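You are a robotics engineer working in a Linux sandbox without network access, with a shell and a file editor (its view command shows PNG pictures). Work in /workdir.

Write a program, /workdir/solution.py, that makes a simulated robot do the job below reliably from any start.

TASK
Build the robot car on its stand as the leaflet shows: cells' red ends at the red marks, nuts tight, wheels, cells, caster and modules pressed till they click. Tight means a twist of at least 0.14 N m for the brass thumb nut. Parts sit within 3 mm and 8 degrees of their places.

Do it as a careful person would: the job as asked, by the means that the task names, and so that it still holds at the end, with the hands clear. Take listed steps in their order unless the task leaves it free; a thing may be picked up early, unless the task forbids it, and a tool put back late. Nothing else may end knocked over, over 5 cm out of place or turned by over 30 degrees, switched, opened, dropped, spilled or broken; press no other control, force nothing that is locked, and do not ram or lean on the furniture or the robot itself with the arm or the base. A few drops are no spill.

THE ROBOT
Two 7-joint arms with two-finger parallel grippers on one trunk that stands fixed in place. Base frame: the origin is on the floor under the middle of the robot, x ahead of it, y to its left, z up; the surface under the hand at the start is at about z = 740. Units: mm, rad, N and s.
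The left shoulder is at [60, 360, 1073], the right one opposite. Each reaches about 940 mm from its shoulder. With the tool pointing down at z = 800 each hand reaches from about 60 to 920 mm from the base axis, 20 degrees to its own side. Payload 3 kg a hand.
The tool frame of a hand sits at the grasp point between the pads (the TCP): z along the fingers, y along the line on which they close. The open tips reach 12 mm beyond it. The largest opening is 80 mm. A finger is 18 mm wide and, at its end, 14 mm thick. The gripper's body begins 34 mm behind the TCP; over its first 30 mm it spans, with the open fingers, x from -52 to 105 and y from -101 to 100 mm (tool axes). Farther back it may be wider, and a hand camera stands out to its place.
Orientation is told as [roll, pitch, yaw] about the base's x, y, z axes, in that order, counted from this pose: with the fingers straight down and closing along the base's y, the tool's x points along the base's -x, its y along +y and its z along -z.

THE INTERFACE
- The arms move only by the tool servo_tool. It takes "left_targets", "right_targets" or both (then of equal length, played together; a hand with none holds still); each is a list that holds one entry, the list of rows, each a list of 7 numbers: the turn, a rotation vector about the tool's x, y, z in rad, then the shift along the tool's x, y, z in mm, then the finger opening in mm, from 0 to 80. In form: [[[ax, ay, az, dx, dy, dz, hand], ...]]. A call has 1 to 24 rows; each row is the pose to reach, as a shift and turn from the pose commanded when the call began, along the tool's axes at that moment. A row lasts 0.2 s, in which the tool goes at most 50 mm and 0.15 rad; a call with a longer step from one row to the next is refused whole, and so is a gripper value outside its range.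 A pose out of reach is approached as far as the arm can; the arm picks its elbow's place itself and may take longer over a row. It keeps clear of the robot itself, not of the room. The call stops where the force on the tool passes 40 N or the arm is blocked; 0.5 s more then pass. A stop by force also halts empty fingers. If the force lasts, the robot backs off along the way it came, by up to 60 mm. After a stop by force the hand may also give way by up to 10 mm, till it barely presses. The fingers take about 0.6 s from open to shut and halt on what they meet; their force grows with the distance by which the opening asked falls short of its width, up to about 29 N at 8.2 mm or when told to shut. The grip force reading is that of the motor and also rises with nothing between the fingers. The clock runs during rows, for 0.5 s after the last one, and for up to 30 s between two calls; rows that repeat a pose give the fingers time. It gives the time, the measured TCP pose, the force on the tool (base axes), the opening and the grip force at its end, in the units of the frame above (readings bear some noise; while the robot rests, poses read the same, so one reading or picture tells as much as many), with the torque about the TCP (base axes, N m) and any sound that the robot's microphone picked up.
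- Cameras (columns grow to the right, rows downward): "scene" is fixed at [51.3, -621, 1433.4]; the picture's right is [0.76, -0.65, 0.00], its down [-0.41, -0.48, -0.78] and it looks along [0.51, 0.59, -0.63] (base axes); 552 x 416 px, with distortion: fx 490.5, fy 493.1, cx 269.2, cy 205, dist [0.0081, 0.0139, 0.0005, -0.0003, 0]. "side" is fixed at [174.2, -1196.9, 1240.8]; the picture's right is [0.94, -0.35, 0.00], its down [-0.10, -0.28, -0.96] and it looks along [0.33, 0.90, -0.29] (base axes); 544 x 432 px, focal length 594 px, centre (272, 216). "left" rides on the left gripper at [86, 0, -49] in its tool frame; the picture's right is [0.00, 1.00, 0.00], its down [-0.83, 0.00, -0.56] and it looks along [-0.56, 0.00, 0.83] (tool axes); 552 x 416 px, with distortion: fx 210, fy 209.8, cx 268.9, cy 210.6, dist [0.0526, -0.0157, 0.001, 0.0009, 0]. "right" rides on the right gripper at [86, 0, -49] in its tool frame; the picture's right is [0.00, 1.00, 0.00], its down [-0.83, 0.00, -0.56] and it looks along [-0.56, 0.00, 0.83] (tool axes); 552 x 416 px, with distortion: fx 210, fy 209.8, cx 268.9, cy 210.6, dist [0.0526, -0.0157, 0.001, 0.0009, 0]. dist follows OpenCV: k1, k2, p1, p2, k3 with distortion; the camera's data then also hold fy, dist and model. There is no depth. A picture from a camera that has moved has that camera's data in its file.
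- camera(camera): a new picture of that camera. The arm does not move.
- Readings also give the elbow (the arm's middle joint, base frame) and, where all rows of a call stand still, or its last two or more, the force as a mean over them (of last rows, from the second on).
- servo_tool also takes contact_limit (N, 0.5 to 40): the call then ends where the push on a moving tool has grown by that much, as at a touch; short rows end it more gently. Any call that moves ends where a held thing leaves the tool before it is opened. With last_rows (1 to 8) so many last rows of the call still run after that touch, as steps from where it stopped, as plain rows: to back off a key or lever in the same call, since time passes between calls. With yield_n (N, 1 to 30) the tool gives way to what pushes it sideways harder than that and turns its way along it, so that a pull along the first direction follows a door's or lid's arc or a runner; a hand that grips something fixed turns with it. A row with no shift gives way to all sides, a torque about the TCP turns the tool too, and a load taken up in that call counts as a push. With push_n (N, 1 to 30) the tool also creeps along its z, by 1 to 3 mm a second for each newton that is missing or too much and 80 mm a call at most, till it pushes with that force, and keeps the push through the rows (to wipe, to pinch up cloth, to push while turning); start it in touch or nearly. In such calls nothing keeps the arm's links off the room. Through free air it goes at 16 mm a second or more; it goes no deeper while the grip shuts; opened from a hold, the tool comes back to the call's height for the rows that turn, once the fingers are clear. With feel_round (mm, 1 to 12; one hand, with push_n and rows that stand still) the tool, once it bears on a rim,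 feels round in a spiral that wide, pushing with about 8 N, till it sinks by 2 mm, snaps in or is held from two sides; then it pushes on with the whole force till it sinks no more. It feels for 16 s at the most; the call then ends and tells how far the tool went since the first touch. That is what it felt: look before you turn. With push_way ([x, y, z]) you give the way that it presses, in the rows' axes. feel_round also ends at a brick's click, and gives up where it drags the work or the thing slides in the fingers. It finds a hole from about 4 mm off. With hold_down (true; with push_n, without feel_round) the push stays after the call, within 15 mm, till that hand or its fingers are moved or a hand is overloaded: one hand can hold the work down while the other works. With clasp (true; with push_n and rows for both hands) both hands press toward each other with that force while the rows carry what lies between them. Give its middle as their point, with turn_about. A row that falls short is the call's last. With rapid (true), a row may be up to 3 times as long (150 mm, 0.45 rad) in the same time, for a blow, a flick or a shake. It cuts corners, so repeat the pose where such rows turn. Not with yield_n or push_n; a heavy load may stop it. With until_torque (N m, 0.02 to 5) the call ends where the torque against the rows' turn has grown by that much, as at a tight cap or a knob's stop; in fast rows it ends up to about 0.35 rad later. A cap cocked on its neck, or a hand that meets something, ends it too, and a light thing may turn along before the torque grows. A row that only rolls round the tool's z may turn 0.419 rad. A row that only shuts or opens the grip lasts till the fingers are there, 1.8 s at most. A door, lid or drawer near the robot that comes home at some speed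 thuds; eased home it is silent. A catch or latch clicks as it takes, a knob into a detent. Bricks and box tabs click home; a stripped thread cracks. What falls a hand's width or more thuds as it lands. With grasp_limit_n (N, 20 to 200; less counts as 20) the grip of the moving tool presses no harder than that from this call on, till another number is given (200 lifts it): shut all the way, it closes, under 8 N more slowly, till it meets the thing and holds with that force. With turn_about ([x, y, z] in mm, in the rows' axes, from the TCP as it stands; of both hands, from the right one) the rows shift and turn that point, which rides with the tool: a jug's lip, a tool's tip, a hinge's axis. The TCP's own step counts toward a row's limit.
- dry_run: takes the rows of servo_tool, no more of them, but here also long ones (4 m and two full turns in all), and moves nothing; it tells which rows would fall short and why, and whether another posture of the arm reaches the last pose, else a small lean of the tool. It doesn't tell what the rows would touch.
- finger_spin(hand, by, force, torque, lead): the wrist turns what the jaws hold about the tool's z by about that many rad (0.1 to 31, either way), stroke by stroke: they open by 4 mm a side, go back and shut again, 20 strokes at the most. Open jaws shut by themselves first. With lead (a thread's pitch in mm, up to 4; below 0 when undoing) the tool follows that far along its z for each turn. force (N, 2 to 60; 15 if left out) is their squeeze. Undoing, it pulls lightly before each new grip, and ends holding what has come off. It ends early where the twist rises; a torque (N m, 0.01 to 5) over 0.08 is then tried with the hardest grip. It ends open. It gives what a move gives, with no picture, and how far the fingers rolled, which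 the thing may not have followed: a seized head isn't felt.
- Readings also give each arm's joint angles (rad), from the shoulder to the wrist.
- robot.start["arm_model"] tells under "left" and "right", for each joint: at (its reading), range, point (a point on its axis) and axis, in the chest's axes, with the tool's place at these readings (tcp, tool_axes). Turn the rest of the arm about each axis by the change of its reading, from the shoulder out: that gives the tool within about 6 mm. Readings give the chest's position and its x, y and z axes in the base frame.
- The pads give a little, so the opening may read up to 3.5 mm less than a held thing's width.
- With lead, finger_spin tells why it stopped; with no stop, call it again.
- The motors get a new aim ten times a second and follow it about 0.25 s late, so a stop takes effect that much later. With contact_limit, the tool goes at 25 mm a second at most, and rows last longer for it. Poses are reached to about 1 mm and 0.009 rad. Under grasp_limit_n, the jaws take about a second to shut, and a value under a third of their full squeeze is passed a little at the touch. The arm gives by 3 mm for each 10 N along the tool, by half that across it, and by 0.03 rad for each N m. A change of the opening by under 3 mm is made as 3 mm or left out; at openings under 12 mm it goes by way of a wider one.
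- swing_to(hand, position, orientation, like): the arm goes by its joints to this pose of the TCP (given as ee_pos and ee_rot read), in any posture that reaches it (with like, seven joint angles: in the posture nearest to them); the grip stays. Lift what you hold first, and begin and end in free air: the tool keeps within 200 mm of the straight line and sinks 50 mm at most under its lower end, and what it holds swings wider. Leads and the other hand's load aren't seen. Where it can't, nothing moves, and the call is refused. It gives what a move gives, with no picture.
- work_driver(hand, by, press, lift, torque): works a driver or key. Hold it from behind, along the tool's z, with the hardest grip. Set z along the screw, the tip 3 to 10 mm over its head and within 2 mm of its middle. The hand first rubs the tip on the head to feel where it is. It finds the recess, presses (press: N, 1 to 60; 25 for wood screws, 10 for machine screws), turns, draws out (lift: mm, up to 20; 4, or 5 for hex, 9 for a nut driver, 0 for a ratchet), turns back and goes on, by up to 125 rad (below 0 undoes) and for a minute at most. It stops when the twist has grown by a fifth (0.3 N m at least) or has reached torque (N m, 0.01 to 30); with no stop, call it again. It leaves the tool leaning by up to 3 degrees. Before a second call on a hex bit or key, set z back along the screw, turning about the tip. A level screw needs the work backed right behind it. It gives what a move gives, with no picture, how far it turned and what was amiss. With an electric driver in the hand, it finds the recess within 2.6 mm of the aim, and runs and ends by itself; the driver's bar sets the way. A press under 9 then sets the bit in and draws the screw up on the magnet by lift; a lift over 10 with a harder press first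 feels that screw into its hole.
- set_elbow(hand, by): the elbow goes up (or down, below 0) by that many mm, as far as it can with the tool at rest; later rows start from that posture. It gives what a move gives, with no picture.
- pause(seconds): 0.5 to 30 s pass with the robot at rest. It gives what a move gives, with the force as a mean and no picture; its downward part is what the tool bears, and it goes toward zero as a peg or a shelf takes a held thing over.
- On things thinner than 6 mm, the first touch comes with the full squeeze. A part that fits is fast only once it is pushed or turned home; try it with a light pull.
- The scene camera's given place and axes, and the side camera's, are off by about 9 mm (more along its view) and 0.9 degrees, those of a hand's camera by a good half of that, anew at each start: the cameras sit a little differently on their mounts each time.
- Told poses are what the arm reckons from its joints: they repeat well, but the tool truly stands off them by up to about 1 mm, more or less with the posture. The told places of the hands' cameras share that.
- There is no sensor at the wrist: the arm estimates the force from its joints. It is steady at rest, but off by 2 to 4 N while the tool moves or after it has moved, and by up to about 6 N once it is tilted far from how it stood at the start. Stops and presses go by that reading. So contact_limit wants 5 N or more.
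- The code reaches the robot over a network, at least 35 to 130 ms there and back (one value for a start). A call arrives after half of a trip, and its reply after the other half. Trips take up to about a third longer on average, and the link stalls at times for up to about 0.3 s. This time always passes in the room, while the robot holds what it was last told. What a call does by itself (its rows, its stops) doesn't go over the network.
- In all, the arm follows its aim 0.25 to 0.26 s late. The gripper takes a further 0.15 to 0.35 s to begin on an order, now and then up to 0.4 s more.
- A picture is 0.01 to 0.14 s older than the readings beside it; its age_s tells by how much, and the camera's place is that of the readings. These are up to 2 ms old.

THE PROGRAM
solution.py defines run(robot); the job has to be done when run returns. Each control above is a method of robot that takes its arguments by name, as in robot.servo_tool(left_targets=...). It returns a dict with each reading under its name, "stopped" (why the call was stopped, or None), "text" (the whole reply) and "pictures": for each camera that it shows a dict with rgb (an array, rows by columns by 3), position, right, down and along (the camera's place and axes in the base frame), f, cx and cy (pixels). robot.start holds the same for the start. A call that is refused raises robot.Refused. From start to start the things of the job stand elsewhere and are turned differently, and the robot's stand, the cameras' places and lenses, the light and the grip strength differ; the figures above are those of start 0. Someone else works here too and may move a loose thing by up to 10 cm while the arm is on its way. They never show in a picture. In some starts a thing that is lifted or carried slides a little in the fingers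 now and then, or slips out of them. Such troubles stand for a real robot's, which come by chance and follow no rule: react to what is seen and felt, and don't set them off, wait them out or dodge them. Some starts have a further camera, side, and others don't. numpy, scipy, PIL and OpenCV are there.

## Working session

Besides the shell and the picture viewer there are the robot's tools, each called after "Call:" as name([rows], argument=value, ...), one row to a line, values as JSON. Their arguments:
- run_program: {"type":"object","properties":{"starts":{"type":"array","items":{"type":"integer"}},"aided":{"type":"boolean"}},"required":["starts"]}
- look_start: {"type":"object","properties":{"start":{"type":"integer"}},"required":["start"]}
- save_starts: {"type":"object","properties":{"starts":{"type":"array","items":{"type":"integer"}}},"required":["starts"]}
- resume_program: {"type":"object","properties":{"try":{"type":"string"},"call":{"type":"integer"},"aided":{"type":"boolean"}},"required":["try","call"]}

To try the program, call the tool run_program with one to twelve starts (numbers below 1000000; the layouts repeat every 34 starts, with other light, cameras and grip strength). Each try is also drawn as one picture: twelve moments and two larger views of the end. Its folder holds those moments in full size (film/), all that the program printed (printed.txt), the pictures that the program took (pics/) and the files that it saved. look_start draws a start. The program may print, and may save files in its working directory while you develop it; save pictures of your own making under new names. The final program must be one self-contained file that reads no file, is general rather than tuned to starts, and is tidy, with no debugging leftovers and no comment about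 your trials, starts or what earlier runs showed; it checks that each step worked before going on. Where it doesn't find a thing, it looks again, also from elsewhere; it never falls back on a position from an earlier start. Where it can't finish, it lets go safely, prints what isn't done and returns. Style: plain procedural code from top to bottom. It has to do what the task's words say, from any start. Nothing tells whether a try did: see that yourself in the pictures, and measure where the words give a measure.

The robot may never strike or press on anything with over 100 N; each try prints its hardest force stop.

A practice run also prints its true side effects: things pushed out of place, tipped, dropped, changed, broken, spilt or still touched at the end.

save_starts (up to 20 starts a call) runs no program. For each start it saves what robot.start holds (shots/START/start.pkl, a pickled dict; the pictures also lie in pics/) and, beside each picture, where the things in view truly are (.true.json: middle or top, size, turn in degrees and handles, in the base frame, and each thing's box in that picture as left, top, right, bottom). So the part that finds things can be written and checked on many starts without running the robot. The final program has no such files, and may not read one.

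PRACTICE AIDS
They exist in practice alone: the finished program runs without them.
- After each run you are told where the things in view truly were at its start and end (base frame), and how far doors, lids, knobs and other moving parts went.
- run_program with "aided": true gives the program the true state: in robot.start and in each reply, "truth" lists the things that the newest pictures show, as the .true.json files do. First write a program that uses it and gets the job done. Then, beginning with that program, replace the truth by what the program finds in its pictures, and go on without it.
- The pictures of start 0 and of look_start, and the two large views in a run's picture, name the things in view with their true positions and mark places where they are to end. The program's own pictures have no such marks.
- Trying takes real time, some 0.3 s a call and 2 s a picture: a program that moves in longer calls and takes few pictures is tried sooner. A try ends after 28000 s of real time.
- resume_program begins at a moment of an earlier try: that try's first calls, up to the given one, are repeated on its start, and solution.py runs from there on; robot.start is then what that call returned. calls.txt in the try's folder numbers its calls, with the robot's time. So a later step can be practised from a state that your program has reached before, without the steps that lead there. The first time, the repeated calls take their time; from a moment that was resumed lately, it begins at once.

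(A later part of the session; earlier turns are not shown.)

Call:
run_program(starts=[49,51,52,53,54,55,56,57,58,59])

```text
start 49: the program ran to its end; ended at 2369 s after 1423 calls; force stops 1, the hardest at 40 N; side effects: none; picture: runs/026_start49/film.png
truly, at the start (base frame, mm): gear motor middle [724.0, 233.0, 751.0], turned 31.0 degrees; gear motor middle [590.0, -215.0, 751.0], turned -8.0 degrees; upper deck middle [542.0, 104.0, 762.0], turned -94.0 degrees; lithium cell middle [479.0, 328.0, 749.0], turned -122.0 degrees; lithium cell middle [469.0, 301.0, 749.0], turned -106.0 degrees; ball caster middle [598.0, 266.0, 754.0], turned -51.0 degrees; car wheel middle [752.0, 325.0, 750.0], turned -130.0 degrees; car wheel middle [703.0, -298.0, 750.0], turned -37.0 degrees; brass thumb nut middle [781.0, -158.0, 747.0], turned 62.0 degrees; brass thumb nut middle [769.0, -288.0, 747.0], turned 178.0 degrees; car controller middle [685.0, -508.0, 747.0], turned -7.0 degrees; steering servo middle [475.0, -250.0, 747.0], turned -78.0 degrees; headlamp middle [500.0, -298.0, 746.0], turned 114.0 degrees; headlamp middle [599.0, -327.0, 746.0], turned -82.0 degrees; car buzzer middle [673.0, -413.0, 747.0], turned 176.0 degrees; radio module middle [843.0, -392.0, 744.0], turned 91.0 degrees
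truly, at the end (base frame, mm): gear motor middle [689.0, -24.0, 778.0], turned 0.0 degrees; gear motor middle [689.0, -117.0, 778.0], turned 0.0 degrees; upper deck middle [652.0, -70.0, 794.0], turned -90.0 degrees; lithium cell middle [684.0, -83.0, 776.0], turned -89.0 degrees; lithium cell middle [684.0, -58.0, 777.0], turned 90.0 degrees; ball caster middle [590.0, -71.0, 767.0], turned 99.0 degrees; car wheel middle [710.0, -135.0, 777.0], turned -178.0 degrees; car wheel middle [710.0, -6.0, 777.0], turned 148.0 degrees; brass thumb nut middle [627.0, -71.0, 801.0], turned -149.0 degrees; brass thumb nut middle [727.0, -71.0, 801.0], turned -83.0 degrees; car controller middle [676.0, -71.0, 801.0], turned -90.0 degrees; steering servo middle [597.0, -70.0, 811.0], turned -90.0 degrees; headlamp middle [574.0, -50.0, 805.0], turned -91.0 degrees; headlamp middle [579.0, -90.0, 805.0], turned 91.0 degrees; car buzzer middle [673.0, -111.0, 804.0], turned 90.0 degrees; radio module middle [674.0, -31.0, 811.0], turned 90.0 degrees
The car is built.

start 51: the program ran to its end; ended at 2242 s after 1279 calls; force stops 0; side effects: none; picture: runs/026_start51/film.png
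truly, at the start (base frame, mm): gear motor middle [529.0, 359.0, 751.0], turned -20.0 degrees; gear motor middle [571.0, -188.0, 751.0], turned -26.0 degrees; upper deck middle [616.0, 145.0, 762.0], turned -84.0 degrees; lithium cell middle [559.0, 268.0, 755.0], turned -84.0 degrees; lithium cell middle [563.0, 223.0, 755.0], turned -84.0 degrees; ball caster middle [638.0, 254.0, 760.0], turned -151.0 degrees; car wheel middle [773.0, 363.0, 750.0], turned 143.0 degrees; car wheel middle [657.0, -204.0, 750.0], turned 173.0 degrees; brass thumb nut middle [802.0, -165.0, 747.0], turned -118.0 degrees; brass thumb nut middle [790.0, -365.0, 747.0], turned -115.0 degrees; car controller middle [714.0, 18.0, 747.0], turned 1.0 degrees; steering servo middle [669.0, -508.0, 747.0], turned -19.0 degrees; headlamp middle [624.0, -383.0, 746.0], turned 3.0 degrees; headlamp middle [921.0, -383.0, 746.0], turned 108.0 degrees; car buzzer middle [427.0, -196.0, 747.0], turned -21.0 degrees; radio module middle [740.0, -488.0, 744.0], turned 145.0 degrees
truly, at the end (base frame, mm): gear motor middle [689.0, -25.0, 778.0], turned -1.0 degrees; gear motor middle [687.0, -118.0, 778.0], turned -1.0 degrees; upper deck middle [652.0, -71.0, 794.0], turned -91.0 degrees; lithium cell middle [683.0, -84.0, 776.0], turned -92.0 degrees; lithium cell middle [683.0, -58.0, 776.0], turned -91.0 degrees; ball caster middle [589.0, -70.0, 767.0], turned 159.0 degrees; car wheel middle [708.0, -136.0, 777.0], turned -4.0 degrees; car wheel middle [710.0, -7.0, 777.0], turned 173.0 degrees; brass thumb nut middle [626.0, -70.0, 801.0], turned 28.0 degrees; brass thumb nut middle [726.0, -72.0, 801.0], turned -23.0 degrees; car controller middle [676.0, -71.0, 801.0], turned -91.0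 degrees; steering servo middle [597.0, -70.0, 811.0], turned 89.0 degrees; headlamp middle [574.0, -49.0, 805.0], turned -91.0 degrees; headlamp middle [573.0, -89.0, 805.0], turned -91.0 degrees; car buzzer middle [672.0, -111.0, 804.0], turned -1.0 degrees; radio module middle [673.0, -31.0, 811.0], turned -91.0 degrees
The car is built.

start 52: the program ran to its end; ended at 2412 s after 1372 calls; force stops 0; side effects: none; picture: runs/026_start52/film.png
truly, at the start (base frame, mm): gear motor middle [538.0, 352.0, 751.0], turned -25.0 degrees; gear motor middle [535.0, -82.0, 751.0], turned 15.0 degrees; upper deck middle [750.0, 176.0, 762.0], turned -97.0 degrees; lithium cell middle [760.0, 416.0, 749.0], turned -101.0 degrees; lithium cell middle [715.0, 265.0, 755.0], turned -97.0 degrees; ball caster middle [785.0, 271.0, 760.0], turned -128.0 degrees; car wheel middle [745.0, 458.0, 750.0], turned -102.0 degrees; car wheel middle [818.0, -205.0, 750.0], turned -103.0 degrees; brass thumb nut middle [737.0, -241.0, 747.0], turned -117.0 degrees; brass thumb nut middle [680.0, -209.0, 747.0], turned 42.0 degrees; car controller middle [464.0, -178.0, 747.0], turned 32.0 degrees; steering servo middle [479.0, -393.0, 747.0], turned -77.0 degrees; headlamp middle [701.0, -125.0, 746.0], turned 103.0 degrees; headlamp middle [819.0, -1.0, 746.0], turned 135.0 degrees; car buzzer middle [592.0, -132.0, 747.0], turned 4.0 degrees; radio module middle [908.0, -406.0, 744.0], turned -90.0 degrees
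truly, at the end (base frame, mm): gear motor middle [738.0, 28.0, 778.0], turned 0.0 degrees; gear motor middle [739.0, -66.0, 778.0], turned 0.0 degrees; upper deck middle [702.0, -19.0, 794.0], turned -90.0 degrees; lithium cell middle [733.0, -32.0, 776.0], turned 89.0 degrees; lithium cell middle [733.0, -6.0, 776.0], turned -90.0 degrees; ball caster middle [639.0, -19.0, 767.0], turned -150.0 degrees; car wheel middle [760.0, -84.0, 777.0], turned -178.0 degrees; car wheel middle [759.0, 46.0, 777.0], turned 2.0 degrees; brass thumb nut middle [776.0, -19.0, 801.0], turned 12.0 degrees; brass thumb nut middle [676.0, -19.0, 801.0], turned 110.0 degrees; car controller middle [726.0, -19.0, 801.0], turned -90.0 degrees; steering servo middle [647.0, -19.0, 811.0], turned 89.0 degrees; headlamp middle [624.0, -39.0, 805.0], turned -90.0 degrees; headlamp middle [624.0, 1.0, 805.0], turned -91.0 degrees; car buzzer middle [723.0, -59.0, 804.0], turned 89.0 degrees; radio module middle [723.0, 21.0, 811.0], turned -90.0 degrees
The car is built.

start 53: the program ran to its end; ended at 2204 s after 1304 calls; force stops 0; side effects: none; picture: runs/026_start53/film.png
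truly, at the start (base frame, mm): gear motor middle [527.0, 444.0, 751.0], turned -10.0 degrees; gear motor middle [558.0, 0.0, 751.0], turned 5.0 degrees; upper deck middle [757.0, 236.0, 762.0], turned -84.0 degrees; lithium cell middle [548.0, 318.0, 749.0], turned -135.0 degrees; lithium cell middle [573.0, 355.0, 749.0], turned -25.0 degrees; ball caster middle [860.0, 429.0, 752.0], turned -137.0 degrees; car wheel middle [734.0, 513.0, 750.0], turned -67.0 degrees; car wheel middle [732.0, -129.0, 750.0], turned -99.0 degrees; brass thumb nut middle [847.0, -20.0, 747.0], turned -61.0 degrees; brass thumb nut middle [755.0, -59.0, 747.0], turned -107.0 degrees; car controller middle [830.0, 49.0, 747.0], turned -112.0 degrees; steering servo middle [737.0, -299.0, 747.0], turned 63.0 degrees; headlamp middle [805.0, -149.0, 746.0], turned -115.0 degrees; headlamp middle [617.0, -263.0, 746.0], turned -125.0 degrees; car buzzer middle [729.0, -413.0, 747.0], turned -13.0 degrees; radio module middle [922.0, -244.0, 744.0], turned -17.0 degrees
truly, at the end (base frame, mm): gear motor middle [739.0, 76.0, 778.0], turned 0.0 degrees; gear motor middle [739.0, -17.0, 778.0], turned 0.0 degrees; upper deck middle [703.0, 30.0, 794.0], turned -90.0 degrees; lithium cell middle [733.0, 17.0, 776.0], turned -90.0 degrees; lithium cell middle [733.0, 42.0, 776.0], turned 90.0 degrees; ball caster middle [639.0, 29.0, 767.0], turned -151.0 degrees; car wheel middle [760.0, -35.0, 777.0], turned 180.0 degrees; car wheel middle [760.0, 94.0, 777.0], turned -2.0 degrees; brass thumb nut middle [676.0, 29.0, 801.0], turned 97.0 degrees; brass thumb nut middle [776.0, 30.0, 801.0], turned 166.0 degrees; car controller middle [727.0, 30.0, 801.0], turned -90.0 degrees;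 steering servo middle [648.0, 29.0, 811.0], turned -90.0 degrees; headlamp middle [624.0, 49.0, 805.0], turned -90.0 degrees; headlamp middle [624.0, 9.0, 805.0], turned -90.0 degrees; car buzzer middle [724.0, -10.0, 804.0], turned 1.0 degrees; radio module middle [723.0, 70.0, 811.0], turned -90.0 degrees
The car is built.

start 54: the program ran to its end; ended at 2264 s after 1304 calls; force stops 0; side effects: none; picture: runs/026_start54/film.png
truly, at the start (base frame, mm): gear motor middle [515.0, 369.0, 751.0], turned -23.0 degrees; gear motor middle [571.0, -136.0, 751.0], turned 1.0 degrees; upper deck middle [677.0, 208.0, 762.0], turned -102.0 degrees; lithium cell middle [659.0, 343.0, 755.0], turned -102.0 degrees; lithium cell middle [419.0, 151.0, 749.0], turned -114.0 degrees; ball caster middle [725.0, 400.0, 754.0], turned -93.0 degrees; car wheel middle [652.0, 483.0, 750.0], turned -15.0 degrees; car wheel middle [698.0, -95.0, 750.0], turned -105.0 degrees; brass thumb nut middle [788.0, 28.0, 747.0], turned -31.0 degrees; brass thumb nut middle [790.0, -81.0, 747.0], turned 105.0 degrees; car controller middle [810.0, -321.0, 747.0], turned -155.0 degrees; steering servo middle [631.0, -458.0, 747.0], turned -4.0 degrees; headlamp middle [519.0, -9.0, 746.0], turned -143.0 degrees; headlamp middle [601.0, -379.0, 746.0], turned -99.0 degrees; car buzzer middle [569.0, -61.0, 747.0], turned -83.0 degrees; radio module middle [731.0, -200.0, 744.0], turned -177.0 degrees
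truly, at the end (base frame, mm): gear motor middle [687.0, 76.0, 778.0], turned 0.0 degrees; gear motor middle [688.0, -17.0, 778.0], turned 0.0 degrees; upper deck middle [651.0, 30.0, 794.0], turned -90.0 degrees; lithium cell middle [682.0, 17.0, 776.0], turned -90.0 degrees; lithium cell middle [682.0, 42.0, 776.0], turned -90.0 degrees; ball caster middle [588.0, 29.0, 767.0], turned 75.0 degrees; car wheel middle [709.0, -35.0, 777.0], turned 179.0 degrees; car wheel middle [708.0, 94.0, 777.0], turned 3.0 degrees; brass thumb nut middle [725.0, 30.0, 801.0], turned 125.0 degrees; brass thumb nut middle [625.0, 30.0, 801.0], turned -98.0 degrees; car controller middle [675.0, 30.0, 801.0], turned -90.0 degrees; steering servo middle [596.0, 29.0, 811.0], turned 91.0 degrees; headlamp middle [572.0, 49.0, 805.0], turned -90.0 degrees; headlamp middle [573.0, 9.0, 805.0], turned -90.0 degrees; car buzzer middle [672.0, -10.0, 804.0], turned -89.0 degrees; radio module middle [672.0, 70.0, 811.0], turned -89.0 degrees
The car is built.

start 55: the program ran to its end; ended at 2200 s after 1202 calls; force stops 1, the hardest at 40 N; side effects: none; picture: runs/026_start55/film.png
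truly, at the start (base frame, mm): gear motor middle [730.0, 434.0, 751.0], turned 7.0 degrees; gear motor middle [579.0, -142.0, 751.0], turned -4.0 degrees; upper deck middle [676.0, 208.0, 762.0], turned -103.0 degrees; lithium cell middle [482.0, 246.0, 749.0], turned 31.0 degrees; lithium cell middle [651.0, 299.0, 755.0], turned -103.0 degrees; ball caster middle [744.0, 329.0, 760.0], turned -129.0 degrees; car wheel middle [571.0, 498.0, 750.0], turned 22.0 degrees; car wheel middle [685.0, -138.0, 750.0], turned -65.0 degrees; brass thumb nut middle [772.0, 78.0, 747.0], turned 75.0 degrees; brass thumb nut middle [787.0, -27.0, 747.0], turned 12.0 degrees; car controller middle [418.0, -258.0, 747.0], turned -6.0 degrees; steering servo middle [809.0, -368.0, 747.0], turned 126.0 degrees; headlamp middle [781.0, -82.0, 746.0], turned -35.0 degrees; headlamp middle [501.0, -65.0, 746.0], turned 86.0 degrees; car buzzer middle [386.0, -149.0, 747.0], turned -73.0 degrees; radio module middle [783.0, -139.0, 744.0], turned 48.0 degrees
truly, at the end (base frame, mm): gear motor middle [688.0, 76.0, 778.0], turned 0.0 degrees; gear motor middle [688.0, -17.0, 778.0], turned 0.0 degrees; upper deck middle [651.0, 29.0, 794.0], turned -90.0 degrees; lithium cell middle [683.0, 17.0, 776.0], turned -90.0 degrees; lithium cell middle [683.0, 42.0, 776.0], turned -90.0 degrees; ball caster middle [589.0, 30.0, 767.0], turned -91.0 degrees; car wheel middle [709.0, -35.0, 777.0], turned 178.0 degrees; car wheel middle [709.0, 94.0, 777.0], turned -3.0 degrees; brass thumb nut middle [626.0, 30.0, 801.0], turned -157.0 degrees; brass thumb nut middle [726.0, 29.0, 801.0], turned 17.0 degrees; car controller middle [675.0, 29.0, 801.0], turned -90.0 degrees; steering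 servo middle [596.0, 29.0, 811.0], turned 91.0 degrees; headlamp middle [573.0, 9.0, 805.0], turned -90.0 degrees; headlamp middle [573.0, 49.0, 805.0], turned -90.0 degrees; car buzzer middle [672.0, -11.0, 804.0], turned -90.0 degrees; radio module middle [673.0, 69.0, 811.0], turned -90.0 degrees
The car is built.

start 56: the program ran to its end; ended at 2448 s after 1381 calls; force stops 0; side effects: none; picture: runs/026_start56/film.png
truly, at the start (base frame, mm): gear motor middle [517.0, 342.0, 751.0], turned -22.0 degrees; gear motor middle [551.0, -132.0, 751.0], turned 26.0 degrees; upper deck middle [704.0, 153.0, 762.0], turned -95.0 degrees; lithium cell middle [437.0, 266.0, 749.0], turned -15.0 degrees; lithium cell middle [667.0, 241.0, 755.0], turned -95.0 degrees; ball caster middle [731.0, 297.0, 760.0], turned 9.0 degrees; car wheel middle [607.0, 426.0, 750.0], turned 158.0 degrees; car wheel middle [714.0, -106.0, 750.0], turned -143.0 degrees; brass thumb nut middle [803.0, -49.0, 747.0], turned -156.0 degrees; brass thumb nut middle [713.0, -298.0, 747.0], turned -37.0 degrees; car controller middle [452.0, 37.0, 747.0], turned -129.0 degrees; steering servo middle [629.0, -330.0, 747.0], turned -49.0 degrees; headlamp middle [700.0, -196.0, 746.0], turned -53.0 degrees; headlamp middle [479.0, -272.0, 746.0], turned -63.0 degrees; car buzzer middle [562.0, -355.0, 747.0], turned 98.0 degrees; radio module middle [792.0, -370.0, 744.0], turned 113.0 degrees
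truly, at the end (base frame, mm): gear motor middle [688.0, 28.0, 778.0], turned 0.0 degrees; gear motor middle [688.0, -66.0, 778.0], turned 0.0 degrees; upper deck middle [652.0, -19.0, 794.0], turned -90.0 degrees; lithium cell middle [683.0, -32.0, 776.0], turned -90.0 degrees; lithium cell middle [683.0, -7.0, 776.0], turned -90.0 degrees; ball caster middle [589.0, -19.0, 767.0], turned -135.0 degrees; car wheel middle [709.0, -84.0, 777.0], turned -1.0 degrees; car wheel middle [709.0, 45.0, 777.0], turned 178.0 degrees; brass thumb nut middle [626.0, -19.0, 801.0], turned 179.0 degrees; brass thumb nut middle [726.0, -19.0, 801.0], turned 94.0 degrees; car controller middle [676.0, -19.0, 801.0], turned -90.0 degrees; steering servo middle [597.0, -19.0, 811.0], turned -89.0 degrees; headlamp middle [574.0, 1.0, 805.0], turned -90.0 degrees; headlamp middle [574.0, -39.0, 805.0], turned -90.0 degrees; car buzzer middle [673.0, -59.0, 804.0], turned 90.0 degrees; radio module middle [673.0, 21.0, 811.0], turned 90.0 degrees
The car is built.

start 57: the program ran to its end; ended at 2697 s after 1531 calls; force stops 0; side effects: none; picture: runs/026_start57/film.png
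truly, at the start (base frame, mm): gear motor middle [479.0, 319.0, 751.0], turned -22.0 degrees; gear motor middle [482.0, -3.0, 751.0], turned -32.0 degrees; upper deck middle [682.0, 204.0, 762.0], turned -85.0 degrees; lithium cell middle [610.0, 322.0, 757.0], turned 30.0 degrees; lithium cell middle [499.0, 222.0, 749.0], turned 143.0 degrees; ball caster middle [705.0, 292.0, 760.0], turned 71.0 degrees; car wheel middle [734.0, 463.0, 750.0], turned -22.0 degrees; car wheel middle [766.0, -186.0, 750.0], turned -93.0 degrees; brass thumb nut middle [779.0, 62.0, 747.0], turned 126.0 degrees; brass thumb nut middle [693.0, -67.0, 747.0], turned -44.0 degrees; car controller middle [416.0, -230.0, 747.0], turned -7.0 degrees; steering servo middle [739.0, -377.0, 747.0], turned -168.0 degrees; headlamp middle [743.0, -54.0, 746.0], turned -65.0 degrees; headlamp middle [531.0, -145.0, 746.0], turned -95.0 degrees; car buzzer middle [729.0, -307.0, 747.0], turned -31.0 degrees; radio module middle [792.0, -298.0, 744.0], turned 167.0 degrees
truly, at the end (base frame, mm): gear motor middle [688.0, 76.0, 778.0], turned 0.0 degrees; gear motor middle [688.0, -17.0, 778.0], turned 0.0 degrees; upper deck middle [652.0, 30.0, 794.0], turned -90.0 degrees; lithium cell middle [683.0, 42.0, 776.0], turned -90.0 degrees; lithium cell middle [683.0, 17.0, 776.0], turned 90.0 degrees; ball caster middle [589.0, 29.0, 767.0], turned 120.0 degrees; car wheel middle [709.0, -35.0, 777.0], turned 173.0 degrees; car wheel middle [709.0, 94.0, 777.0], turned 1.0 degrees; brass thumb nut middle [626.0, 29.0, 801.0], turned -104.0 degrees; brass thumb nut middle [726.0, 29.0, 801.0], turned 166.0 degrees; car controller middle [676.0, 30.0, 801.0], turned -90.0 degrees; steering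 servo middle [597.0, 30.0, 811.0], turned -90.0 degrees; headlamp middle [574.0, 50.0, 805.0], turned -90.0 degrees; headlamp middle [574.0, 10.0, 805.0], turned -90.0 degrees; car buzzer middle [673.0, -10.0, 804.0], turned -89.0 degrees; radio module middle [673.0, 70.0, 811.0], turned 90.0 degrees
The car is built.

start 58: the program ran to its end; ended at 2304 s after 1354 calls; force stops 1, the hardest at 40 N; side effects: none; picture: runs/026_start58/film.png
truly, at the start (base frame, mm): gear motor middle [657.0, 378.0, 751.0], turned 23.0 degrees; gear motor middle [610.0, -214.0, 751.0], turned -29.0 degrees; upper deck middle [732.0, 152.0, 762.0], turned -87.0 degrees; lithium cell middle [536.0, 262.0, 749.0], turned 93.0 degrees; lithium cell middle [683.0, 233.0, 755.0], turned -87.0 degrees; ball caster middle [786.0, 297.0, 760.0], turned 79.0 degrees; car wheel middle [881.0, 377.0, 750.0], turned -167.0 degrees; car wheel middle [727.0, -246.0, 750.0], turned 76.0 degrees; brass thumb nut middle [822.0, -90.0, 747.0], turned 35.0 degrees; brass thumb nut middle [825.0, -312.0, 747.0], turned 37.0 degrees; car controller middle [535.0, -493.0, 747.0], turned 173.0 degrees; steering servo middle [686.0, -332.0, 747.0], turned -12.0 degrees; headlamp middle [753.0, -356.0, 746.0], turned -123.0 degrees; headlamp middle [859.0, -467.0, 746.0], turned -103.0 degrees; car buzzer middle [448.0, -278.0, 747.0], turned 146.0 degrees; radio module middle [837.0, -242.0, 744.0], turned -125.0 degrees
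truly, at the end (base frame, mm): gear motor middle [734.0, -22.0, 780.0], turned 1.0 degrees; gear motor middle [735.0, -115.0, 780.0], turned 1.0 degrees; upper deck middle [700.0, -69.0, 797.0], turned -89.0 degrees; lithium cell middle [730.0, -81.0, 778.0], turned -90.0 degrees; lithium cell middle [729.0, -56.0, 778.0], turned -89.0 degrees; ball caster middle [635.0, -70.0, 771.0], turned -150.0 degrees; car wheel middle [756.0, -133.0, 778.0], turned -16.0 degrees; car wheel middle [755.0, -4.0, 778.0], turned -177.0 degrees; brass thumb nut middle [673.0, -69.0, 804.0], turned 9.0 degrees; brass thumb nut middle [773.0, -68.0, 801.0], turned 18.0 degrees; car controller middle [724.0, -69.0, 803.0], turned -89.0 degrees; steering servo middle [645.0, -70.0, 815.0], turned -89.0 degrees; headlamp middle [622.0, -50.0, 809.0], turned -89.0 degrees; headlamp middle [622.0, -90.0, 809.0], turned -91.0 degrees; car buzzer middle [721.0, -109.0, 805.0], turned 91.0 degrees; radio module middle [721.0, -29.0, 812.0], turned -89.0 degrees
The car is built.

start 59: the program ran to its end; ended at 2249 s after 1343 calls; force stops 0; side effects: none; picture: runs/026_start59/film.png
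truly, at the start (base frame, mm): gear motor middle [691.0, 347.0, 751.0], turned 35.0 degrees; gear motor middle [649.0, -184.0, 751.0], turned 12.0 degrees; upper deck middle [801.0, 99.0, 762.0], turned -99.0 degrees; lithium cell middle [704.0, 251.0, 753.0], turned -99.0 degrees; lithium cell middle [551.0, 225.0, 749.0], turned -112.0 degrees; ball caster middle [837.0, 206.0, 760.0], turned 54.0 degrees; car wheel middle [848.0, 410.0, 750.0], turned -49.0 degrees; car wheel middle [768.0, -211.0, 750.0], turned -122.0 degrees; brass thumb nut middle [849.0, -209.0, 747.0], turned -17.0 degrees; brass thumb nut middle [868.0, -285.0, 747.0], turned -112.0 degrees; car controller middle [518.0, -65.0, 747.0], turned 111.0 degrees; steering servo middle [890.0, -537.0, 747.0], turned 127.0 degrees; headlamp middle [858.0, -380.0, 746.0], turned 55.0 degrees; headlamp middle [899.0, -174.0, 746.0], turned -119.0 degrees; car buzzer middle [717.0, -341.0, 747.0], turned 138.0 degrees; radio module middle [933.0, -304.0, 744.0], turned 23.0 degrees
truly, at the end (base frame, mm): gear motor middle [789.0, -24.0, 778.0], turned 0.0 degrees; gear motor middle [789.0, -117.0, 778.0], turned 0.0 degrees; upper deck middle [753.0, -71.0, 794.0], turned -90.0 degrees; lithium cell middle [784.0, -58.0, 777.0], turned -89.0 degrees; lithium cell middle [784.0, -83.0, 776.0], turned -90.0 degrees; ball caster middle [690.0, -71.0, 767.0], turned 90.0 degrees; car wheel middle [810.0, -135.0, 777.0], turned 179.0 degrees; car wheel middle [810.0, -6.0, 777.0], turned 8.0 degrees; brass thumb nut middle [727.0, -71.0, 801.0], turned -32.0 degrees; brass thumb nut middle [827.0, -70.0, 801.0], turned -180.0 degrees; car controller middle [777.0, -71.0, 801.0], turned -90.0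 degrees; steering servo middle [698.0, -71.0, 811.0], turned 90.0 degrees; headlamp middle [674.0, -90.0, 805.0], turned -90.0 degrees; headlamp middle [675.0, -50.0, 805.0], turned -90.0 degrees; car buzzer middle [774.0, -111.0, 804.0], turned 90.0 degrees; radio module middle [774.0, -31.0, 811.0], turned -90.0 degrees
The car is built.
```

```bash
cd /workdir; ls; ls runs | tail -15; wc -l src/*.py; cat mk.sh
```

```text
__pycache__
dev
mk.sh
pics
runs
shots
solution.py
src
src_020
start0
tab.py
tab2.py
v
021_start47
022_start41
023_start41
024_start41
025_start41
026_start49
026_start51
026_start52
026_start53
026_start54
026_start55
026_start56
026_start57
026_start58
026_start59
   159 src/a_geom.py
   149 src/b_models.py
    29 src/b_steps.py
   194 src/c_render.py
   421 src/d_find.py
   202 src/e_arm.py
   350 src/f_plan.py
   176 src/g_move.py
   257 src/h_track.py
   499 src/i_job.py
  2436 total
#!/bin/bash
cd /workdir; cat src/*.py dev/dbg.py > solution.py; [ -n "$1" ] && echo "$1" > dev/config.json; python -m py_compile solution.py && cat dev/config.json
```

```bash
cd /workdir; cat src/i_job.py
```

```text
# ---------------------------------------------------------------- taking and putting down

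def take_aim(world, thing, plan):
    """Brings the open hand over a part and measures where that lies. Gives the pose in which to grip it."""
    arm, kind = plan["arm"], thing["kind"]
    set_fingers(world, arm, plan["width"] + 24)
    swing(world, arm, plan["above"])
    views = two_views(world, arm, middle_at(thing))
    if not spot_again(world, thing, views, 25 + 0.6 * radius_of(kind)):
        show(views, thing, [])
        raise Surprise("it is not where it was")
    lean = 3 if may_lean(thing) else 0.4
    thing["pose"] = same_twin(kind, refine(world, thing, views, (2, 2, 0.6, lean, lean, 4))[0], plan["pose"])
    log("found", inverse(plan["pose"]) @ thing["pose"])
    if gap_between(kind, thing["pose"], plan["pose"]) > 8 or not has_room(world, arm, thing["pose"] @ plan["grip"], plan["opening"], cloud_without(world, thing)):
        show(views, thing, [])
        raise Surprise("it lies otherwise than thought")
    arm["order"] = plan["opening"]
    glide(world, arm, frame(22 * way_off(thing["pose"] @ plan["grip"])) @ thing["pose"] @ plan["grip"])
    views.append(look(world, arm))
    if is_gone(world, thing, views[-1]):
        show(views, thing, [])
        thing.update(state="lost", sure=False)
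        raise Surprise("it has been moved")
    thing["pose"] = same_twin(kind, refine(world, thing, views, (1, 1, 0.4, lean, lean, 2), (1.2, 1, 1))[0], plan["pose"])
    log("hover", inverse(plan["pose"]) @ thing["pose"])
    show(views, thing, neighbours(world, thing))
    return thing["pose"] @ plan["grip"]


def pick(world, thing, plan):
    """Takes a part up, and notes how it looks in the hand."""
    arm = plan["arm"]
    goal = take_aim(world, thing, plan)
    glide(world, arm, frame(16 * way_off(goal)) @ goal)
    glide(world, arm, goal, pace=4, contact_limit=7)
    log("down", inverse(goal) @ arm["tool"], arm["force"])
    if (arm["tool"] - goal)[2, 3] > 2:
        raise Setback("the fingers met something")
    off, out = inverse(arm["tool"]) @ goal, way_out(world, thing)
    set_fingers(world, arm, 0)
    log("shut", arm["opening"], plan["width"], inverse(goal) @ arm["tool"], arm["force"])
    if not plan["width"] - 3.5 < arm["opening"] < (plan["opening"] - 2 if plan["askew"] else plan["width"] + 1.5):
        set_fingers(world, arm, plan["opening"])
        raise Setback("the fingers did not take it as planned")
    gripped = frame(off[:3, 3] * (1, 0, 1), turn_of(off) * (0, 1, 0)) @ inverse(plan["grip"])
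    thing.update({"state": "held", "in hand": gripped, "gripped": gripped, "plan": plan, "taken at": arm["tool"],
                  "clicks": world["clicks"], "tight": False, "tries": 0})
    arm["load"] = thing
    lift(world, arm, 4, pace=4)
    view = look(world, arm)
    thing["first seen"], thing["first agreement"] = in_hand(arm, view, gripped)
    log("first", thing["first agreement"], rel(thing["kind"], thing["first seen"], gripped))
    show_load([view], arm)
    if out.any() and has_room(world, arm, frame(out) @ arm["tool"], arm["opening"], cloud_without(world, thing)):
        goal = frame(out) @ goal
        glide(world, arm, shift(z=4) @ goal, pace=4)
    glide(world, arm, shift(z=RISE) @ goal, pace=15)


def let_go(world, arm, opening):
    thing, arm["load"] = arm["load"], None
    thing.update(pose=arm["tool"] @ thing["in hand"], state="loose")
    set_fingers(world, arm, opening)


def lay_down(world, arm, goal):
    """Lowers the held part till it rests, lets it go and sees how it came to lie."""
    thing = arm["load"]
    glide(world, arm, shift(z=14) @ goal)
    glide(world, arm, shift(z=-0.3) @ goal, pace=1.5, contact_limit=5)
    log("set", (arm["tool"] - goal)[:3, 3], arm["force"])
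    let_go(world, arm, thing["plan"]["opening"])
    lift(world, arm, 20, pace=8)
    glide(world, arm, shift(z=RISE) @ goal)
    thing["pose"] = settled(world, thing["kind"], thing["pose"])
    views = [look(world, arm)]
    log("laid", thing["pose"])
    spot_again(world, thing, views, 40)
    log("rests", thing["pose"], thing["state"], thing["sure"])
    show(views, thing, [])


def set_down(world, thing, plan):
    """Takes the held part to its free spot."""
    arm = plan["arm"]
    swing(world, arm, plan["over"])
    if not plan["askew"]:
        locate_load(arm, look(world, arm))
    goal = plan["goal"] @ inverse(thing["in hand"])
    if not has_room(world, arm, goal, plan["opening"], cloud_without(world, thing)):
        goal = plan["goal"] @ plan["grip"]
    thing["spots"].append(goal[:2, 3])
    lay_down(world, arm, goal)


def rise_clear(world, arm):
    """Lifts a hand that stands low, till it is above the things."""
    height = TABLE + 85 - arm["tool"][2, 3] + 45 * (length((arm["tool"] - world["car"]["pose"])[:2, 3]) < 130)
    if height > 5:
        glide(world, arm, shift(z=height) @ arm["tool"], pace=5, contact_limit=15)


def recover(world):
    """After a setback: lifts the hands clear, and puts what they hold back where it came from."""
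    for arm in world["arms"].values():
        for _ in range(3):
            try:
                rise_clear(world, arm)
                if arm["load"]:
                    swing(world, arm, arm["load"]["plan"]["above"])
                    lay_down(world, arm, arm["load"]["taken at"])
                break
            except Setback as setback:
                log("SETBACK in recover", setback)
                continue
        else:
            raise Failure("the hand can't be freed")


# ---------------------------------------------------------------- fitting

def has_clicked(world, thing):
    return world["clicks"] > thing["clicks"]


def short_of(arm, goal, way):
    return (goal - arm["tool"])[:3, 3] @ way


def push(world, arm, way, force, aside=np.zeros(3), **options):
    turn = arm["tool"][:3, :3]
    rows = [[0, 0, 0, *(min(k / 3, 1) * aside @ turn), arm["order"]] for k in range(1, 8)]
    return play(world, arm, rows, push_n=force, push_way=(way @ turn).tolist(), **options)


def press(world, arm, thing, way, most=30):
    """Pushes harder by steps till the part clicks, making up for the arm's give to the side; then eases off."""
    start, aside = arm["tool"][:3, 3], np.zeros(3)
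    for force in (5, 9, 13, 17, 21, 25, 30):
        drift = start - arm["tool"][:3, 3]
        if has_clicked(world, thing) or force > most or drift @ way < -12:
            break
        more = np.clip(aside + drift - way * (drift @ way), -2, 2) - aside
        push(world, arm, way, force, more)
        aside += more
        log("  press", force, arm["tool"][:3, 3] - start, arm["force"], arm["opening"])
    push(world, arm, way, 1, -0.7 * aside)
    log("  eased", arm["tool"][:3, 3] - start, arm["force"])


def reseat_car(world):
    """Shoves the car back by its studs when it has come to sit on a post of its stand, so that it drops between the posts."""
    car, stand, cloud = world["car"]["pose"], settled(world, "chassis", np.median(world["seated"], 0)), cloud_without(world, None)
    for stud in (50 * X, -50 * X):
        move = (carry(stand, stud) - carry(car, stud) + 20 * car[:3, 2] * (stud[0] < 0)) * (1, 1, 0)
        way = move / length(move)
        tools = [hand_pose(carry(car, stud + 37.5 * Z), sign * way, Z, lean) for sign in (1, -1) for lean in UPRIGHT[0]]
        opening = 10 + (GRIPS["nut"][1] if "front nut" in world["done"] else 4.6)
        arm, above, tool = either_hand(world, tools, opening, cloud, np.array([4 * abs(tool[2, 0]) for tool in tools]))
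        set_fingers(world, arm, opening)
        swing(world, arm, above)
        glide(world, arm, shift(z=20) @ tool)
        glide(world, arm, tool, pace=4, contact_limit=7)
        glide(world, arm, frame(move + 5 * way) @ arm["tool"], pace=1, contact_limit=6)
        log("shove", move, (arm["tool"] - tool)[:3, 3], arm["force"])
        glide(world, arm, frame(move) @ tool, pace=3)
        lift(world, arm, RISE)
    move_car(world, stand @ inverse(car))


def measure_seat(world, thing, step, plan):
    """Looks at a part's seat while the hand is still empty."""
    arm = plan["arm"]
    set_fingers(world, arm, 80)
    swing(world, arm, plan["over"])
    views = two_views(world, arm, seat_of(step)[:3, 3])
    locate_host(world, step["host"], views)
    if length(world["car"]["pose"][:2, 2]) > 0.018 and world["nudges"] < 4:
        world["nudges"] += 1
        reseat_car(world)
        raise Surprise("the car sat askew on its stand")
    thing["seen before"] = arm, plan["over"], views, seat_of(step)


def line_up(world, thing, step, plan, views):
    """Holds a part just short of its seat. Gives the hand's pose with the part at home."""
    arm, host, way = plan["arm"], step["host"], step["way"]
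    for back in (5, 2):
        goal = host["pose"] @ plan["seat"] @ inverse(thing["in hand"])
        room = has_room(world, arm, frame(-way * (step["short"] + 0.5)) @ goal, plan["width"] + 2, cloud_without(world, thing))
        if not room or angle_between(thing["kind"], thing["in hand"], thing["gripped"]) > 22:
            raise Setback("it has slid in the fingers")
        near = frame(-way * (step["depth"] + back)) @ goal
        if back == 2:
            settle(world, arm, near)
            log("aim", inverse(near) @ arm["tool"], arm["force"])
            return goal
        if way[2] == 0 and arm["tool"][2, 3] > near[2, 3] + 35:
            glide(world, arm, shift(z=35) @ near)
        glide(world, arm, near, pace=20)
        view = look(world, arm)
        locate_load(arm, view)
        locate_host(world, host, views + [view] * (thing["kind"] != "deck"))
        show(views + [view], host, neighbours(world, host))
        show_load([view], arm)


def slide_in(world, thing, step, arm, goal):
    """Moves the held part into its seat, feeling round if it lands on the rim, and presses it if it clicks in the hand. Tells whether it is in."""
    way, rim = step["way"], step["short"] + 2.5 if thing["kind"] == "motor" else max(step["depth"] - 2, step["short"] + 1.5, 3.2)
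    glide(world, arm, frame(-way * step["short"]) @ goal, pace=1.5, contact_limit=6)
    log("in", (arm["tool"] - goal)[:3, 3], arm["force"])
    for again in (False, True):
        if not has_clicked(world, thing) and (again or short_of(arm, goal, way) > rim):
            push(world, arm, way, 10, feel_round=3)
            log("feel", (arm["tool"] - goal)[:3, 3], arm["force"])
        entered = short_of(arm, goal, way) <= rim or has_clicked(world, thing)
        if entered and thing["kind"] == "deck" and short_of(arm, goal, way) > 1.5:
            press(world, arm, thing, way, 9)
        if thing["kind"] in ("cell", "motor", "deck", "nut"):
            return entered
        if entered or again:
            press(world, arm, thing, way)
        if has_clicked(world, thing):
            return True
    return False


def nut_grip(nut, closing, lean):
    """A tool pose on a nut, with the grasp point on its axis."""
    tool = hand_pose(nut[:3, 3], closing, Z, lean)
    return shift(*(nut - tool)[:2, 3], nut[2, 3] + GRIPS["nut"][3][0][1] - lowest_tip(tool, Z, 20)) @ tool


def turn_by_strokes(world, arm, turn):
    """Turns a nut with the hand leaning, for a stud that the upright hand can't reach."""
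    yaws = np.arange(70, -71, -5)
    tools = np.array([frame(arm["tool"][:3, 3]) @ spin(Z, yaw) @ frame(turn=arm["tool"][:3, :3]) for yaw in yaws])
    reached = solve_joints(arm, tools, np.tile(arm["joints"], (len(tools), 1)))[1] & (wrist_reach(arm, tools) < LONGEST - 4)
    if reached.sum() < 5:
        raise Setback("there is no room to turn it")
    first, last = tools[reached][[0, -1]]
    stroke = np.radians(np.ptp(yaws[reached]))
    log("strokes", np.degrees(stroke))
    for k in range(int(turn / stroke) + 1):
        sunk = [shift(z=-min(PITCH * count * stroke / (2 * np.pi), THREAD * turn / 39)) for count in (k, k + 1)]
        glide(world, arm, sunk[0] @ first)
        set_fingers(world, arm, 0)
        glide(world, arm, sunk[1] @ last)
        log("  stroke", k, (arm["tool"] - sunk[1] @ last)[:3, 3], arm["force"], arm["opening"])
        set_fingers(world, arm, GRIPS["nut"][1] + 8)
    glide(world, arm, sunk[1] @ tools[reached][reached.sum() // 2])


def screw_down(world, arm, thing):
    """Turns a nut that sits on its stud till the twist tells that it is tight. Tells whether it did."""
    tools = [nut_grip(thing["pose"], arm["tool"][:3, 1] * (1, 1, 0) / length(arm["tool"][:2, 1]), lean) for lean in (0, 20, -20)]
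    reach = wrist_reach(arm, np.array(tools))
    upright = reach[0] < LONGEST
    settle(world, arm, tools[0 if upright else reach.argmin()])
    for attempt in range(4):
        if upright:
            reply = order(world, "finger_spin", hand=arm["side"], by=31, force=15, torque=0.16, lead=PITCH)
            log("spin", reply["stopped"], reply["fingers rolled"], (arm["tool"] - tools[0])[:3, 3])
            if not reply["stopped"]:
                continue
        else:
            turn_by_strokes(world, arm, 4 if attempt else 42)
        reply = order(world, "finger_spin", hand=arm["side"], by=1 if upright else 0.3, force=30, torque=0.2)
        log("tighten", reply["stopped"], reply["fingers rolled"], (arm["tool"] - tools[0])[:3, 3])
        if "twist" in (reply["stopped"] or ""):
            return True
    return False


def put_in(world, thing, step, plan):
    """Takes the held part to its seat and leaves it there."""
    arm, kind, way, views = plan["arm"], thing["kind"], step["way"], thing["seen before"][2]
    swing(world, arm, plan["over"])
    if kind != "deck":
        locate_load(arm, look(world, arm))
    for again in (False, True):
        goal = line_up(world, thing, step, plan, views)
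        if slide_in(world, thing, step, arm, goal):
            break
        glide(world, arm, frame(-way * (step["depth"] + 5)) @ goal, pace=3, contact_limit=15)
        if again:
            raise Setback("it would not go in")
        if kind != "deck":
            lift(world, arm, 40)
            views = two_views(world, arm, seat_of(step)[:3, 3])
    cloud = cloud_without(world, thing)
    free = [more for more in (8, 14, 20) if has_room(world, arm, arm["tool"], plan["width"] + more + 2, cloud)]
    let_go(world, arm, plan["width"] + (8 if kind == "nut" else max(free, default=4)))
    thing["tight"] = kind == "nut" and screw_down(world, arm, thing)
    thing["pose"] = seat_of(step)
    if way[2] == 0:
        glide(world, arm, frame(-way * (step["depth"] + 10)) @ arm["tool"], pace=8)
    lift(world, arm, 25, pace=8)
    lift(world, arm, 35)


def lies_in_seat(thing, step):
    """Whether a loose part stands in its seat, so that it only has to be pressed or screwed home."""
    kind, seat, way = thing["kind"], seat_of(step), step["way"]
    off = middle_at(thing) - carry(seat, middle_of(MODELS[kind]))
    return length(np.cross(off, way)) < 4.5 and -4 < -off @ way < step["depth"] + 2 and angle_between(kind, thing["pose"], seat) < 15


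def sits_home(world, thing, step):
    """Looks whether a part that gives no click sits in its seat."""
    arm, over = thing["seen before"][:2]
    set_fingers(world, arm, 80)
    swing(world, arm, over)
    views = two_views(world, arm, seat_of(step)[:3, 3])
    locate_host(world, step["host"], views)
    thing["pose"] = seat_of(step)
    pose, agreement = refine(world, thing, views, (2, 2, 3, 3, 3, 3), (2, 1.5, 1.2, 1, 1))
    log("check", agreement, inverse(thing["pose"]) @ pose, gap_between(thing["kind"], pose, thing["pose"]))
    show(views, dict(thing, pose=pose), neighbours(world, thing))
    return agreement > 0.58 and (pose - thing["pose"])[2, 3] < 1.4 and gap_between(thing["kind"], pose, thing["pose"]) < 3


def press_with_tips(world, thing, step, most):
    """Presses a part that lies loose in its seat with the shut fingertips. Tells how far short of home they stay."""
    arm, above, tool = plan_press(world, thing, step)
    way = step["way"]
    set_fingers(world, arm, 0)
    swing(world, arm, above)
    glide(world, arm, frame(20 * (Z - way)) @ tool)
    glide(world, arm, frame(-20 * way) @ tool, pace=5, contact_limit=10)
    glide(world, arm, tool, pace=2, contact_limit=6)
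    log("touch", (arm["tool"] - tool)[:3, 3], arm["force"])
    if short_of(arm, tool, way) < step["depth"] + 4:
        press(world, arm, thing, way, most)
        if thing["kind"] == "cell" and not has_clicked(world, thing):
            for along in (3, -6, 3):
                push(world, arm, way, 9, along * seat_of(step)[:3, 0])
                log("  rub", (arm["tool"] - tool)[:3, 3], arm["force"])
            press(world, arm, thing, way, most)
    left = short_of(arm, tool, way)
    log("pressed", left)
    glide(world, arm, frame(-20 * way) @ tool, pace=8)
    lift(world, arm, 40)
    return left


def screw_again(world, thing, step):
    """Takes a new hold on a nut that sits on its stud, and screws it down. Tells whether it is tight."""
    cloud, seat = cloud_without(world, thing), seat_of(step)
    options = [(*seat_options(world, step, arm, grip, cloud), arm) for arm in world["arms"].values() for grip, _ in fitting_grips(step)]
    cost, _, over, arm = min(options, key=lambda option: option[0])
    if cost == np.inf:
        return False
    set_fingers(world, arm, GRIPS["nut"][1] + 8)
    swing(world, arm, over)
    thing["pose"] = shift(z=np.clip((thing["pose"] - seat)[2, 3] + 1, 1, THREAD + 1)) @ seat
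    tight = screw_down(world, arm, thing)
    lift(world, arm, RISE, pace=8)
    return tight


def make_fast(world, thing, step):
    """Sees to it that a part that lies in its seat is home and fast there. Tells whether it is."""
    if thing["kind"] == "nut":
        return thing["tight"] or screw_again(world, thing, step)
    if thing["kind"] in ("motor", "deck"):
        return sits_home(world, thing, step) or abs(press_with_tips(world, thing, step, 13)) < 2.5
    if not has_clicked(world, thing):
        press_with_tips(world, thing, step, 21 if thing["kind"] == "cell" else 30)
    return has_clicked(world, thing)


# ---------------------------------------------------------------- the job

def move_part(world, thing, plan, step=None):
    """Carries a plan out. A grip that fails is shunned from then on."""
    log_plan(step, plan)
    try:
        if "seat" in plan:
            measure_seat(world, thing, step, plan)
        pick(world, thing, plan)
        if "seat" in plan:
            put_in(world, thing, step, plan)
        else:
            set_down(world, thing, plan)
    except Setback as setback:
        if not isinstance(setback, Surprise):
            world["shunned"].append(plan["pose"] @ plan["grip"])
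            thing["sure"] = False
        raise


def find_lost(world):
    for thing in list(world["things"]):
        if thing["state"] == "lost":
            hunt(world, thing)


def fetch(world, thing):
    """Moves a part to a free spot. Tells whether that could be done."""
    for _ in range(5):
        try:
            find_lost(world)
            make_sure(world, thing)
            plan = plan_fetch(world, thing)
            if plan:
                move_part(world, thing, plan)
            return plan is not None
        except Setback as setback:
            log("SETBACK", setback)
            recover(world)
    return False


def make_room(world, thing):
    """Moves the nearest neighbour of a part out of the way. Tells whether there was one to move."""
    near = cKDTree(cloud_of([thing])[1:])
    others = [(near.query(cloud_of([other])[1::5])[0].min(), other) for other in world["things"] if other["state"] == "loose" and other is not thing]
    return any(gap < 90 and fetch(world, other) for gap, other in sorted(others, key=lambda pair: pair[0]))


def do_step(world, step):
    """Fits one part, with all that has to be done for it first. Gives that part."""
    world["shunned"], doubted = [], False
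    for _ in range(12):
        try:
            find_lost(world)
            thing = next_part(world, step)
            if lies_in_seat(thing, step) and "seen before" in thing and thing["tries"] < 2:
                thing["tries"] += 1
                if make_fast(world, thing, step):
                    thing.update(pose=seat_of(step), state="fitted")
                    del thing["seen before"]
                    return thing
                thing["state"] = "lost"
                continue
            if any([fetch(world, other) for other in in_the_way(world, step)]):
                continue
            make_sure(world, thing)
            if thing["kind"] == "motor":
                thing["home"] = seat_of(step)
            plan = plan_move(world, thing, step)
            if plan:
                move_part(world, thing, plan, step)
            elif not doubted:
                log("NO PLAN")
                thing["sure"], doubted = False, True
            elif not make_room(world, thing):
                break
        except Setback as setback:
            log("SETBACK", setback)
            recover(world)
    raise Failure(f"the {step['name']} can't be fitted")


def prepare(world):
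    """Finds all parts, and fetches those that the growing car would shut in."""
    for higher in (0, 50):
        if "car" not in world:
            survey(world, higher)
    if "car" not in world:
        raise Failure("the chassis can't be found")
    world["done"]["chassis"] = world["car"]
    find_lost(world)
    for thing in shut_in_later(world, leaflet_steps()):
        fetch(world, thing)


def stand_clear(world):
    """Lets go of what a hand may still hold, where it comes to bear, and parks the arms."""
    for arm in world["arms"].values():
        try:
            if arm["load"]:
                glide(world, arm, shift(z=TABLE + 13 - arm["tool"][2, 3]) @ arm["tool"], pace=5, contact_limit=6)
                let_go(world, arm, arm["opening"] + 8)
                lift(world, arm, RISE, pace=8)
            if not is_parked(arm):
                swing(world, arm, arm["parked"])
        except Setback as setback:
            print(f"The {arm['side']} arm stays where it is: {setback}.")


def run(robot):
    world = {"robot": robot, "arms": {side: arm_from(robot.start, side) for side in ("left", "right")},
             "things": [], "done": {}, "shunned": [], "clicks": 0, "nudges": 0}
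    note(world, robot.start)
    try:
        prepare(world)
        for step in leaflet_steps():
            world["done"][step["name"]] = do_step(world, dict(step, host=world["done"][step["host"]]))
    except (Failure, Setback) as failure:
        print(f"Stopped: {failure}.")
    stand_clear(world)
    missing = [step["name"] for step in leaflet_steps() if step["name"] not in world["done"]]
    print("Not fitted: " + ", ".join(missing) + "." if missing else "The car is built.")
```

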